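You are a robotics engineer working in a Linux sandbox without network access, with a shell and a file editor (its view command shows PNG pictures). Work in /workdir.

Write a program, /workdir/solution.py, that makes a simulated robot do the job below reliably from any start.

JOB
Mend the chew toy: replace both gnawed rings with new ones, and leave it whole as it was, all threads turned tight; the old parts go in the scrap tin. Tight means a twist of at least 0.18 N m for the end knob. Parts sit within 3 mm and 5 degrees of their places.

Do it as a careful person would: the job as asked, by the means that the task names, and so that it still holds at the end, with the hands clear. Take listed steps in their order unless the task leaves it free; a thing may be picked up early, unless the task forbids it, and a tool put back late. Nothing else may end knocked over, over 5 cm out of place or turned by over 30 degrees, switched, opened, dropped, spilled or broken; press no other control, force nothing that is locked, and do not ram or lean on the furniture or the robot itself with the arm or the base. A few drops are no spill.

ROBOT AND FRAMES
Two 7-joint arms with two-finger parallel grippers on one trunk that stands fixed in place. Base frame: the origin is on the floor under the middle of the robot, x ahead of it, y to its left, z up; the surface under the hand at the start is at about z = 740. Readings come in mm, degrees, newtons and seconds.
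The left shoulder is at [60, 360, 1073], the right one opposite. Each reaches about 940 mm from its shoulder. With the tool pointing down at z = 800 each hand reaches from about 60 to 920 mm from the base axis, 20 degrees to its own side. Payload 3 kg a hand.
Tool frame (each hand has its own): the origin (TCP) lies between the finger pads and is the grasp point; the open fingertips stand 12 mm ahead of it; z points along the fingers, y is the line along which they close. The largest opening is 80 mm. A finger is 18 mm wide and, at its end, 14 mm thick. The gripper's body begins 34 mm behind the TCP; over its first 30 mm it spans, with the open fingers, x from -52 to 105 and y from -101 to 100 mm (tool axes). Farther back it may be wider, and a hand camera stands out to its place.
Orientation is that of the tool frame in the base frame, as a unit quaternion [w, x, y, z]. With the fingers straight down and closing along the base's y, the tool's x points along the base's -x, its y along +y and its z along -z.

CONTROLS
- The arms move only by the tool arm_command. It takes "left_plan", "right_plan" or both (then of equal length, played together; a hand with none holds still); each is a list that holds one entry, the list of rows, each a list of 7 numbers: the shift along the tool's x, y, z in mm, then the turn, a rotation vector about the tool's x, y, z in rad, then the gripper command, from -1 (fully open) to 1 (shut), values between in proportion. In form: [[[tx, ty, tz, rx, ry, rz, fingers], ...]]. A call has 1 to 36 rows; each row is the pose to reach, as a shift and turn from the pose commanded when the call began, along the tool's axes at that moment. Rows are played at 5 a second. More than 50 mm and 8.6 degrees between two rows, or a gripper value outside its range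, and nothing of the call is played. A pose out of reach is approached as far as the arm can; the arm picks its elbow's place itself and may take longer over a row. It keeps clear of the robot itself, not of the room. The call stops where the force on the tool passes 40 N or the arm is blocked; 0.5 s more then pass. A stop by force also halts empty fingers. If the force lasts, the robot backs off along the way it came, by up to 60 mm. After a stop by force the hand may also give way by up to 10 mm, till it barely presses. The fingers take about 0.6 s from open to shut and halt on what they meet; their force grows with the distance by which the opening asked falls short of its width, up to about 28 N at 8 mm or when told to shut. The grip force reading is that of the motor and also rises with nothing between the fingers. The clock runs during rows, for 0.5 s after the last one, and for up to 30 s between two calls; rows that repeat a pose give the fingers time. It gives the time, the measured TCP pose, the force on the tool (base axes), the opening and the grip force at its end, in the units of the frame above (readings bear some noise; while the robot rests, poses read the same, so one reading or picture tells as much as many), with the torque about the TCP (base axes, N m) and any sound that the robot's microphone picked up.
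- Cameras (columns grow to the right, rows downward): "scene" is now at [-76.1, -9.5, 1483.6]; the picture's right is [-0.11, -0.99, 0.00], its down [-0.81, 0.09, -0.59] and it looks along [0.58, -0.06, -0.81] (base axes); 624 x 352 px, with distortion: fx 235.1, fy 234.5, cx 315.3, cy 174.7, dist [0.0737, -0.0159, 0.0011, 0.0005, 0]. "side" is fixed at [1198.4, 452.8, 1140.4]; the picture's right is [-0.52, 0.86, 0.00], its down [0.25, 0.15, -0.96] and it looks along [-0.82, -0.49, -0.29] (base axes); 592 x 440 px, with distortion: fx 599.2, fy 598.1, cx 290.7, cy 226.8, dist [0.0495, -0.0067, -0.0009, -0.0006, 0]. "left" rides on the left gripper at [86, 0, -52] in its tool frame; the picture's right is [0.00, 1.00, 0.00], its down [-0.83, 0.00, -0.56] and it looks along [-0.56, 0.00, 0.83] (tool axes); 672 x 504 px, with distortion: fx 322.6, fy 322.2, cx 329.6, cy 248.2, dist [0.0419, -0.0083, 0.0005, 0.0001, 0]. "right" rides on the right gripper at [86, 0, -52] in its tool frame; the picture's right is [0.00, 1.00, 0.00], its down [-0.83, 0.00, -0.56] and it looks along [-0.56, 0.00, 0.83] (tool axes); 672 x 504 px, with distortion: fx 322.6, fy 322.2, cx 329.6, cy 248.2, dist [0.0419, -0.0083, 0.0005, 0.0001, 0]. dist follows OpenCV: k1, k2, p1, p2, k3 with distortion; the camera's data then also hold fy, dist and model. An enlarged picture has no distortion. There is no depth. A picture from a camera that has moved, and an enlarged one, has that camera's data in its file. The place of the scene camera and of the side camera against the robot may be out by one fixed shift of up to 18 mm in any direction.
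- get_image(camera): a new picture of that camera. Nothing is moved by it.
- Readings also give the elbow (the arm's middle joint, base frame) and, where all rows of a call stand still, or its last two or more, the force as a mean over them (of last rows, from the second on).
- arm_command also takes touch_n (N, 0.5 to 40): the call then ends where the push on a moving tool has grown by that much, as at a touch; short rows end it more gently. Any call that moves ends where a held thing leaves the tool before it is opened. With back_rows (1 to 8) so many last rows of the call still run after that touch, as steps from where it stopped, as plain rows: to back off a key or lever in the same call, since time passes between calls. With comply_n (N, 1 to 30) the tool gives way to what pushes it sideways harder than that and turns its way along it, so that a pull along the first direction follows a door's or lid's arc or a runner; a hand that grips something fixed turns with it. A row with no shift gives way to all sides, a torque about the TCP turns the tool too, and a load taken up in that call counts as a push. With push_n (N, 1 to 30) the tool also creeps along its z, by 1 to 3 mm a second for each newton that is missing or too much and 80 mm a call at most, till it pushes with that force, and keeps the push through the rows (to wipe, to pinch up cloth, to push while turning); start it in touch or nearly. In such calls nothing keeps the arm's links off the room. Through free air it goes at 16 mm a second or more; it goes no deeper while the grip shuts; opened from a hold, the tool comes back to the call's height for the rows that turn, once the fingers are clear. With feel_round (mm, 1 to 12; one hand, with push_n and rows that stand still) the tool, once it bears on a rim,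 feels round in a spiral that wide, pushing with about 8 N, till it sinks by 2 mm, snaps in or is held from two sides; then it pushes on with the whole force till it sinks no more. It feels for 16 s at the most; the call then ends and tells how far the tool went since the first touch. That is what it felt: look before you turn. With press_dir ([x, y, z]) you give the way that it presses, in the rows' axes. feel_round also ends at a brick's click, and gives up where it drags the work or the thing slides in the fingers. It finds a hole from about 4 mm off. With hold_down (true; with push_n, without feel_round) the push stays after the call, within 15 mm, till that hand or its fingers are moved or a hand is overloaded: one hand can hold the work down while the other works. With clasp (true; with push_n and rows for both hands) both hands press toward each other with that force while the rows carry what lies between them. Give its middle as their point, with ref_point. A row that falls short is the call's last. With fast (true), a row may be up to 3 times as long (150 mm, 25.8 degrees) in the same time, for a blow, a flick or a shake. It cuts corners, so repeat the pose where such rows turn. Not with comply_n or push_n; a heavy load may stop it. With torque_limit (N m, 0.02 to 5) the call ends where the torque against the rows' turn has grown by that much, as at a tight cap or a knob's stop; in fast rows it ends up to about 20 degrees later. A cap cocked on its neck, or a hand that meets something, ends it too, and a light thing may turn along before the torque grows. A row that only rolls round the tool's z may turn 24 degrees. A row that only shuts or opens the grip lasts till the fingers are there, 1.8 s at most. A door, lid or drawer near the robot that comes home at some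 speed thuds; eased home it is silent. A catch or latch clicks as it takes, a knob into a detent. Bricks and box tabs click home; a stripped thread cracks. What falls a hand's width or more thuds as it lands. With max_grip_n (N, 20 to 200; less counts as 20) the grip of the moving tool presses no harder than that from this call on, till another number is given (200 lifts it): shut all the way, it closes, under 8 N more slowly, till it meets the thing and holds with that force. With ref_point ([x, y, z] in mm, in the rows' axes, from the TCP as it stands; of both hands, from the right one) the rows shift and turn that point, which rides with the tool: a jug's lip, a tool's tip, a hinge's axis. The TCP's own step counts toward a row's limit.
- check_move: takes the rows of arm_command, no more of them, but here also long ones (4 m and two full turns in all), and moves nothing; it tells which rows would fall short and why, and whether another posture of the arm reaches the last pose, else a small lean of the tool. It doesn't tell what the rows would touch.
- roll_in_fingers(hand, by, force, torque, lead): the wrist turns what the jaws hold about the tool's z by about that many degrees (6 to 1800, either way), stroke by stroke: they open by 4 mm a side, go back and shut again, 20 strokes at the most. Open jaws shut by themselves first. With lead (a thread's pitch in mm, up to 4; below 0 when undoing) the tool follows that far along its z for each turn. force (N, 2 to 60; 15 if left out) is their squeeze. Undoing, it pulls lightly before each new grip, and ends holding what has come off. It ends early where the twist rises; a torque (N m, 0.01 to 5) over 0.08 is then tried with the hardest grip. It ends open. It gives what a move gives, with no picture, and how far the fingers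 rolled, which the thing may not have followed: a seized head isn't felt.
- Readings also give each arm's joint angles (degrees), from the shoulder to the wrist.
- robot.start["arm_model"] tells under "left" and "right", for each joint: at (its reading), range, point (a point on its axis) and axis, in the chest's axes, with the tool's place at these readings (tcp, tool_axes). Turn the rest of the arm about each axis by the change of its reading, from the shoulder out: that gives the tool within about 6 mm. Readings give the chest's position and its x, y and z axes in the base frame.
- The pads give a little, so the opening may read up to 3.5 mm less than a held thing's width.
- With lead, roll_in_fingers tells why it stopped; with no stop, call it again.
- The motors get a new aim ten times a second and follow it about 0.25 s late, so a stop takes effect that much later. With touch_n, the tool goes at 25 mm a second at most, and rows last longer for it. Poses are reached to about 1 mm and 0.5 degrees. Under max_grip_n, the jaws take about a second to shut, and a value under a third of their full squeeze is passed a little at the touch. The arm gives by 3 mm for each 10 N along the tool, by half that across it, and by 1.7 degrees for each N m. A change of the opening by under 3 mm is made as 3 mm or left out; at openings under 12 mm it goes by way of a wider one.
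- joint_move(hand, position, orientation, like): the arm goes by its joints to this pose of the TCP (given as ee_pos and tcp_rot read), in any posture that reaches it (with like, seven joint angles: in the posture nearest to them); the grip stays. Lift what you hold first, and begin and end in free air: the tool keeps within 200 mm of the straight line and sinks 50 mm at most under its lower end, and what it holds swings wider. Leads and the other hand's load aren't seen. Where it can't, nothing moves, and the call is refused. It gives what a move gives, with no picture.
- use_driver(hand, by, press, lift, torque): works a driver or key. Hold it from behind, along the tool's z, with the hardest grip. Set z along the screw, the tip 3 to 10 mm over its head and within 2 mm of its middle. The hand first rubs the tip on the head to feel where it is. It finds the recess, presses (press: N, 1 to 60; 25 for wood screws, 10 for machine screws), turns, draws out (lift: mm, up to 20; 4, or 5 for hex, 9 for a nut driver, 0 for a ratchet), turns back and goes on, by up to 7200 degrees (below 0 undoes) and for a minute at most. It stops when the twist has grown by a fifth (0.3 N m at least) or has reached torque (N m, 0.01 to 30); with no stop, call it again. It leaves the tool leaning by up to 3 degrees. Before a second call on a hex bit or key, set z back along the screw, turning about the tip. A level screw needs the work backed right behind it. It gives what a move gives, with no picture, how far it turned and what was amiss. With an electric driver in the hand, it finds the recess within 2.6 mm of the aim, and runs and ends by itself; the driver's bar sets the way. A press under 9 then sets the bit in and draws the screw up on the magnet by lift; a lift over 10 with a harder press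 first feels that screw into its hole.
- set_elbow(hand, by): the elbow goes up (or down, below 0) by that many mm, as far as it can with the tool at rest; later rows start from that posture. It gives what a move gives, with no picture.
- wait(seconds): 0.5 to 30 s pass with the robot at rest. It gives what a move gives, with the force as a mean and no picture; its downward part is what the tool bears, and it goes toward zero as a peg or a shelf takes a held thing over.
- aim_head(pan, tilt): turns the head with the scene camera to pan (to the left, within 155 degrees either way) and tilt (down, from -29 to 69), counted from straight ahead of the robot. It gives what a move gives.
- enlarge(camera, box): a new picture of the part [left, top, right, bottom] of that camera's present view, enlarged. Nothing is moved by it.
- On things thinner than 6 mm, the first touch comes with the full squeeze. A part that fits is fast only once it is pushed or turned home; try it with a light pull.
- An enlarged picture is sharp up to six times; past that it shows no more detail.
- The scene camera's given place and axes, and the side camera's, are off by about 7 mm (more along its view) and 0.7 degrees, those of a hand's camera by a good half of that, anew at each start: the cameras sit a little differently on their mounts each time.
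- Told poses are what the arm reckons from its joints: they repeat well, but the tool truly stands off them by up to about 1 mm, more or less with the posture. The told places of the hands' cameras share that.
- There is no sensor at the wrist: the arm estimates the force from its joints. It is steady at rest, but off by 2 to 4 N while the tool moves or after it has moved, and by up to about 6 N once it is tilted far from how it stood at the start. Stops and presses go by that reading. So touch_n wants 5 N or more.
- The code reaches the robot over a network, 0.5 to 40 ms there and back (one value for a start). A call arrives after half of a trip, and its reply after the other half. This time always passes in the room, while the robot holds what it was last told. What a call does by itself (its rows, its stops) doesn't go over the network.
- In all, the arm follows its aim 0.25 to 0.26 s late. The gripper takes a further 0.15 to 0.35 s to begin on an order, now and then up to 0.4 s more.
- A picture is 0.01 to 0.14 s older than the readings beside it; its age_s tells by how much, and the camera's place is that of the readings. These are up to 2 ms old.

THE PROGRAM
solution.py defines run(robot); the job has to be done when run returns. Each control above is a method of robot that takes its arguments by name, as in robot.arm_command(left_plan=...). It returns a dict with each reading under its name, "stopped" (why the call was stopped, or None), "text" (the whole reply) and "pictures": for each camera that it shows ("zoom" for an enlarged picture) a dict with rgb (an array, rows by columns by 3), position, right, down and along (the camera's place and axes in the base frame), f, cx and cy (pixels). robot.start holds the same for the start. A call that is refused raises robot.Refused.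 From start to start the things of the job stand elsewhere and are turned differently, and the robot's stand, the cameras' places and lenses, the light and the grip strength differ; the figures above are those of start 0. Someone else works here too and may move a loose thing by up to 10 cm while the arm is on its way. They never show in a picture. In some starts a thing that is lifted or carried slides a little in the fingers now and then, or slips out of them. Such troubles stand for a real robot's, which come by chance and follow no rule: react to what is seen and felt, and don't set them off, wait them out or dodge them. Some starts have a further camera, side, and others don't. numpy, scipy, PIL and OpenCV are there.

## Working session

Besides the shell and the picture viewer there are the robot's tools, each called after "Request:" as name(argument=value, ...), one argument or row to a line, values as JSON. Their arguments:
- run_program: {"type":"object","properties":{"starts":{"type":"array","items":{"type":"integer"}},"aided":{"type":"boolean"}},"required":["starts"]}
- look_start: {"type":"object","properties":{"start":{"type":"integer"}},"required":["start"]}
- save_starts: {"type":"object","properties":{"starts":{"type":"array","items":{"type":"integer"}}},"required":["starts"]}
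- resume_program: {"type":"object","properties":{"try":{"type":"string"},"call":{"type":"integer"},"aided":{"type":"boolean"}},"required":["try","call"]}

Start 0 reads:
clock: 0.0
left_ee_pos: [507.7, 309.1, 1079.7]
left_tcp_rot: [0.0, 0.0, 1.0, 0.0]
left_contact_force: [0.3, -0.1, 0.1]
left_ft_torque: [0.02, 0.03, 0.01]
left_gripper_width: 80.0
left_gripper_force: 0.1
left_joint angles: [2.4, -17.1, 3.8, 135.9, 1.3, 61.2, 5.4]
left_elbow: [46.0, 355.0, 1398.9]
right_ee_pos: [656.3, -234.8, 1077.1]
right_tcp_rot: [0.0, 0.0, 1.0, 0.0]
right_contact_force: [0.0, -0.8, 0.0]
right_ft_torque: [0.07, 0.0, -0.01]
right_gripper_width: 80.0
right_gripper_force: 0.0
right_joint angles: [7.3, 10.4, 4.9, 104.3, -1.0, 65.3, 12.5]
right_elbow: [195.9, -336.0, 1368.9]
chest position: [-0.0, 0.0, 1073.1]
chest axes: [[1.0, -0.0002, 0.0], [0.0002, 1.0, 0.0], [0.0, 0.0, 1.0]]
head pan, tilt: [-6.2, 54.1]
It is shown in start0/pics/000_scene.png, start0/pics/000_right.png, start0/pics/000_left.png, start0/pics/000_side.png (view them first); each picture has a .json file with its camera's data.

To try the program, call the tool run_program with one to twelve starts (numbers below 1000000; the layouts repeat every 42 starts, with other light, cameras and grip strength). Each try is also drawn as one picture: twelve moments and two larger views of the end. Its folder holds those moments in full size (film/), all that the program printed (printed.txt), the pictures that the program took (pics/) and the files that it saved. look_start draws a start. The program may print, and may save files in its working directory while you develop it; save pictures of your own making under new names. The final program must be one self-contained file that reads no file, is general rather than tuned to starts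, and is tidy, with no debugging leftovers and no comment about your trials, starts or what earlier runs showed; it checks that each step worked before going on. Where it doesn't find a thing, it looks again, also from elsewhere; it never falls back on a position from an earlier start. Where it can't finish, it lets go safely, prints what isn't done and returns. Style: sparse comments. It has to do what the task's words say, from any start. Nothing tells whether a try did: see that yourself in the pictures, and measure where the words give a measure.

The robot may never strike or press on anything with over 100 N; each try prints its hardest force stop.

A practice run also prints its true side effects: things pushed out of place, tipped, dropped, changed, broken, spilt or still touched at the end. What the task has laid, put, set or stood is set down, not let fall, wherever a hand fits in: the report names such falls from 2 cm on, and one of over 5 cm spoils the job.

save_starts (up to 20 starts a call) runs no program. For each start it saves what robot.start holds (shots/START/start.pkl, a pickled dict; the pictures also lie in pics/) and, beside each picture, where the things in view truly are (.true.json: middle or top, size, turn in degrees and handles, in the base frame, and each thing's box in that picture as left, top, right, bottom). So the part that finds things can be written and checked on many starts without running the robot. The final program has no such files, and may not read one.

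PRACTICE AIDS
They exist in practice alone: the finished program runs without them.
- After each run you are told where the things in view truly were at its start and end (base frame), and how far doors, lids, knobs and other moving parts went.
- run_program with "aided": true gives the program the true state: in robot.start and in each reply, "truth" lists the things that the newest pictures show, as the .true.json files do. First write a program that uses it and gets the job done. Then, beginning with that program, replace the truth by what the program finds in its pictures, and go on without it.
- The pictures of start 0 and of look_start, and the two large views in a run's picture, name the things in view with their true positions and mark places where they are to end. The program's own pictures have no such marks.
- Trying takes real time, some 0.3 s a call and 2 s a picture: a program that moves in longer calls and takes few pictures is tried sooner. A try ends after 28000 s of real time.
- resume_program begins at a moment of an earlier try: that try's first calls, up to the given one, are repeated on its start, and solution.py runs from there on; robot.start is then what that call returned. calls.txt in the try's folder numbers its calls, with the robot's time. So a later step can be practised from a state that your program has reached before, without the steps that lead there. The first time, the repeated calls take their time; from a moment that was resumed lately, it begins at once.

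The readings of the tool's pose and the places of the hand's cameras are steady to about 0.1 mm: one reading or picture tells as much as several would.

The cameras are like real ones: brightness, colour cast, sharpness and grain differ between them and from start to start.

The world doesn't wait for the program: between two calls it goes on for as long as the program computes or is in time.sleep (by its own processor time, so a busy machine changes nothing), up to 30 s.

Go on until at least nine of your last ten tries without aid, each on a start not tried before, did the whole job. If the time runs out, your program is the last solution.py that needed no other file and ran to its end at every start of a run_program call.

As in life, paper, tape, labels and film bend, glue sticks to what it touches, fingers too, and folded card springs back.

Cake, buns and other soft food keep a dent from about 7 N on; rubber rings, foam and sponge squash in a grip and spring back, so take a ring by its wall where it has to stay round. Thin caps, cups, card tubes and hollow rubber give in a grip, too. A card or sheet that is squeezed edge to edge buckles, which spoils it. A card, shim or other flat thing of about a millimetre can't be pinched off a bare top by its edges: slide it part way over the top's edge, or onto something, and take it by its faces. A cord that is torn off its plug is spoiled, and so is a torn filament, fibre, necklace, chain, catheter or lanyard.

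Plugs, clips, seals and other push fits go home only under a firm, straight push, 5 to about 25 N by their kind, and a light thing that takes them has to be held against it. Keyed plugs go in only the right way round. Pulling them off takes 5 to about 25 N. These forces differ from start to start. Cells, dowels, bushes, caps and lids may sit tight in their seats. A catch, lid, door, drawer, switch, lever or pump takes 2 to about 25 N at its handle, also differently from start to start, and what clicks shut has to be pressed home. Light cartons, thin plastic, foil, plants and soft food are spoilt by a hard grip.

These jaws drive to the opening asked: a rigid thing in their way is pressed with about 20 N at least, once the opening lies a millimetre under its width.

```bash
cd /workdir; ls -laR . | head -60; nproc; free -g; python3 -V; python3 -c "import cv2, scipy, numpy; print(cv2.__version__, scipy.__version__, numpy.__version__)"
```

```text
.:
total 16
drwxr-xr-x  4 agent agent 4096 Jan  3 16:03 .
drwxr-xr-x 22 root  root  4096 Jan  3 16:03 ..
drwxr-xr-x  2 agent agent 4096 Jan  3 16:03 pics
drwxr-xr-x  3 agent agent 4096 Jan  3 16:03 start0

./pics:
total 8
drwxr-xr-x 2 agent agent 4096 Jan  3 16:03 .
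drwxr-xr-x 4 agent agent 4096 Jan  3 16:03 ..

./start0:
total 12
drwxr-xr-x 3 agent agent 4096 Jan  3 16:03 .
drwxr-xr-x 4 agent agent 4096 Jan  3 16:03 ..
drwxr-xr-x 2 agent agent 4096 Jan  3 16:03 pics

./start0/pics:
total 1532
drwxr-xr-x 2 agent agent   4096 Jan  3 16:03 .
drwxr-xr-x 3 agent agent   4096 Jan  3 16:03 ..
-rw-r--r-- 1 agent agent    271 Jan  1  1970 000_left.json
-rw-r--r-- 1 agent agent 409758 Jan  1  1970 000_left.png
-rw-r--r-- 1 agent agent    273 Jan  1  1970 000_right.json
-rw-r--r-- 1 agent agent 479529 Jan  1  1970 000_right.png
-rw-r--r-- 1 agent agent    271 Jan  1  1970 000_scene.json
-rw-r--r-- 1 agent agent 290497 Jan  1  1970 000_scene.png
-rw-r--r-- 1 agent agent    277 Jan  1  1970 000_side.json
-rw-r--r-- 1 agent agent 352787 Jan  1  1970 000_side.png
2
               total        used        free      shared  buff/cache   available
Mem:               3           0           3           0           0           3
Swap:              0           0           0
Python 3.13.15
4.12.0 1.16.1 2.3.5
```

View /workdir/start0/pics/000_scene.png

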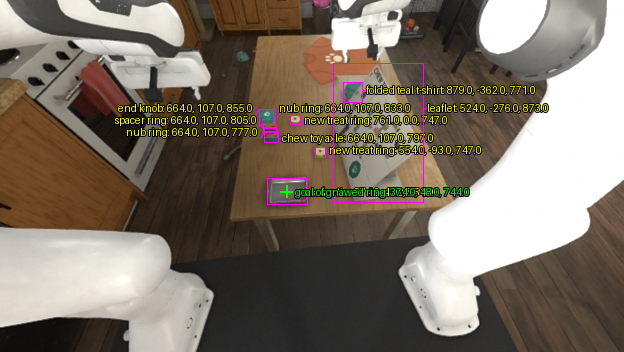

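View /workdir/start0/pics/000_right.png

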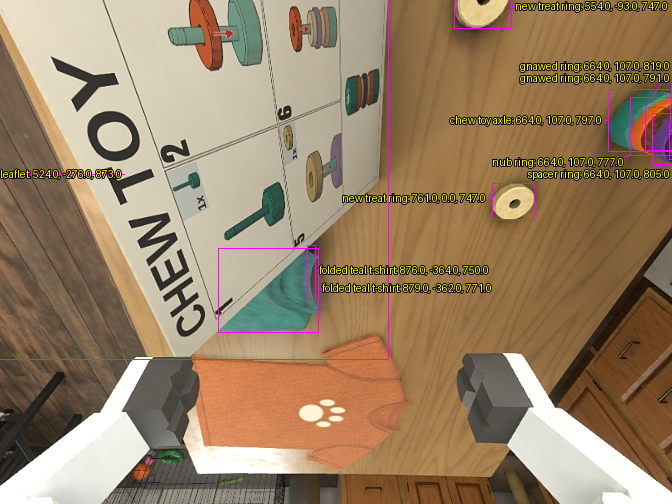

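View /workdir/start0/pics/000_left.png

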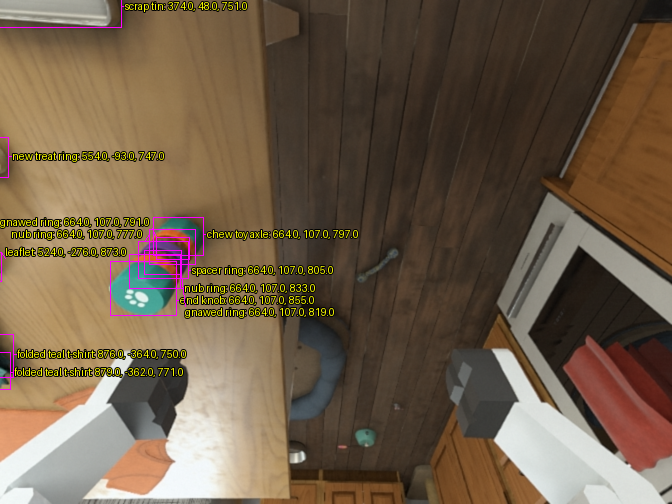

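View /workdir/start0/pics/000_side.png

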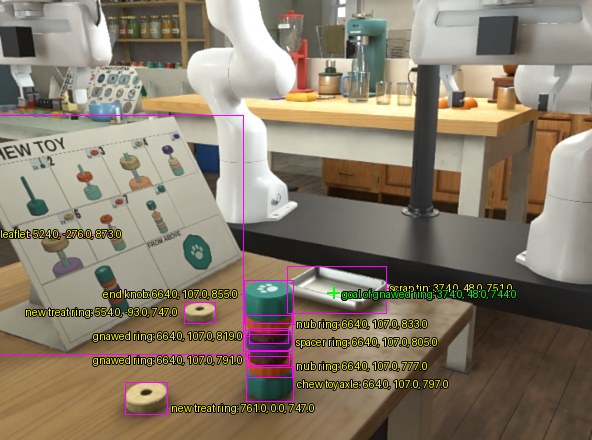

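Request:
save_starts(
  starts=[0,1,2,3,4,5,6,7,8,9,10,11,12,13,14,15,16,17,18,19],
)

```text
shots/0: start.pkl, pics/000_scene.true.json, pics/000_right.true.json, pics/000_left.true.json, pics/000_side.true.json
shots/1: start.pkl, pics/000_scene.true.json, pics/000_right.true.json, pics/000_left.true.json, pics/000_side.true.json
shots/2: start.pkl, pics/000_scene.true.json, pics/000_right.true.json, pics/000_left.true.json, pics/000_side.true.json
shots/3: start.pkl, pics/000_scene.true.json, pics/000_right.true.json, pics/000_left.true.json, pics/000_side.true.json
shots/4: start.pkl, pics/000_scene.true.json, pics/000_right.true.json, pics/000_left.true.json, pics/000_side.true.json
shots/5: start.pkl, pics/000_scene.true.json, pics/000_right.true.json, pics/000_left.true.json, pics/000_side.true.json
shots/6: start.pkl, pics/000_scene.true.json, pics/000_right.true.json, pics/000_left.true.json, pics/000_side.true.json
shots/7: start.pkl, pics/000_scene.true.json, pics/000_right.true.json, pics/000_left.true.json, pics/000_side.true.json
shots/8: start.pkl, pics/000_scene.true.json, pics/000_right.true.json, pics/000_left.true.json, pics/000_side.true.json
shots/9: start.pkl, pics/000_scene.true.json, pics/000_right.true.json, pics/000_left.true.json, pics/000_side.true.json
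shots/10: start.pkl, pics/000_scene.true.json, pics/000_right.true.json, pics/000_left.true.json, pics/000_side.true.json
shots/11: start.pkl, pics/000_scene.true.json, pics/000_right.true.json, pics/000_left.true.json, pics/000_side.true.json
shots/12: start.pkl, pics/000_scene.true.json, pics/000_right.true.json, pics/000_left.true.json, pics/000_side.true.json
shots/13: start.pkl, pics/000_scene.true.json, pics/000_right.true.json, pics/000_left.true.json, pics/000_side.true.json
shots/14: start.pkl, pics/000_scene.true.json, pics/000_right.true.json, pics/000_left.true.json, pics/000_side.true.json
shots/15: start.pkl, pics/000_scene.true.json, pics/000_right.true.json, pics/000_left.true.json, pics/000_side.true.json
shots/16: start.pkl, pics/000_scene.true.json, pics/000_right.true.json, pics/000_left.true.json, pics/000_side.true.json
shots/17: start.pkl, pics/000_scene.true.json, pics/000_right.true.json, pics/000_left.true.json, pics/000_side.true.json
shots/18: start.pkl, pics/000_scene.true.json, pics/000_right.true.json, pics/000_left.true.json, pics/000_side.true.json
shots/19: start.pkl, pics/000_scene.true.json, pics/000_right.true.json, pics/000_left.true.json, pics/000_side.true.json
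```

```bash
cd /workdir; cat start0/pics/*.json; ls -R shots | head -40
```

```text
{"position": [421.5, 309.6, 1131.2], "right": [0.001, 1.0, -0.0017], "down": [0.8266, 0.0001, 0.5628], "along": [0.5628, -0.0019, -0.8266], "f": 322.6, "cx": 329.6, "cy": 248.2, "fy": 322.2, "dist": [0.0419, -0.0083, 0.0005, 0.0001, 0], "model": "radial", "age_s": 0.035}{"position": [569.2, -235.4, 1128.5], "right": [0.0002, 1.0, -0.0014], "down": [0.8267, 0.0006, 0.5626], "along": [0.5626, -0.0012, -0.8267], "f": 322.6, "cx": 329.6, "cy": 248.2, "fy": 322.2, "dist": [0.0419, -0.0083, 0.0005, 0.0001, 0], "model": "radial", "age_s": 0.037}{"position": [-76.1, -9.5, 1483.6], "right": [-0.1085, -0.9941, 0.0], "down": [-0.8052, 0.0878, -0.5865], "along": [0.583, -0.0636, -0.81], "f": 235.1, "cx": 315.3, "cy": 174.7, "fy": 234.5, "dist": [0.0737, -0.0159, 0.0011, 0.0005, 0], "model": "radial", "age_s": 0.028}{"position": [1198.4, 452.8, 1140.4], "right": [-0.5174, 0.8558, 0.0], "down": [0.2518, 0.1522, -0.9557], "along": [-0.8179, -0.4945, -0.2942], "f": 599.2, "cx": 290.7, "cy": 226.8, "fy": 598.1, "dist": [0.0495, -0.0067, -0.0009, -0.0006, 0], "model": "radial", "age_s": 0.044}shots:
0
1
10
11
12
13
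14
15
16
17
18
19
2
3
4
5
6
7
8
9

shots/0:
pics
start.pkl

shots/0/pics:
000_left.json
000_left.png
000_left.true.json
000_right.json
000_right.png
000_right.true.json
000_scene.json
000_scene.png
000_scene.true.json
000_side.json
000_side.png
000_side.true.json
```

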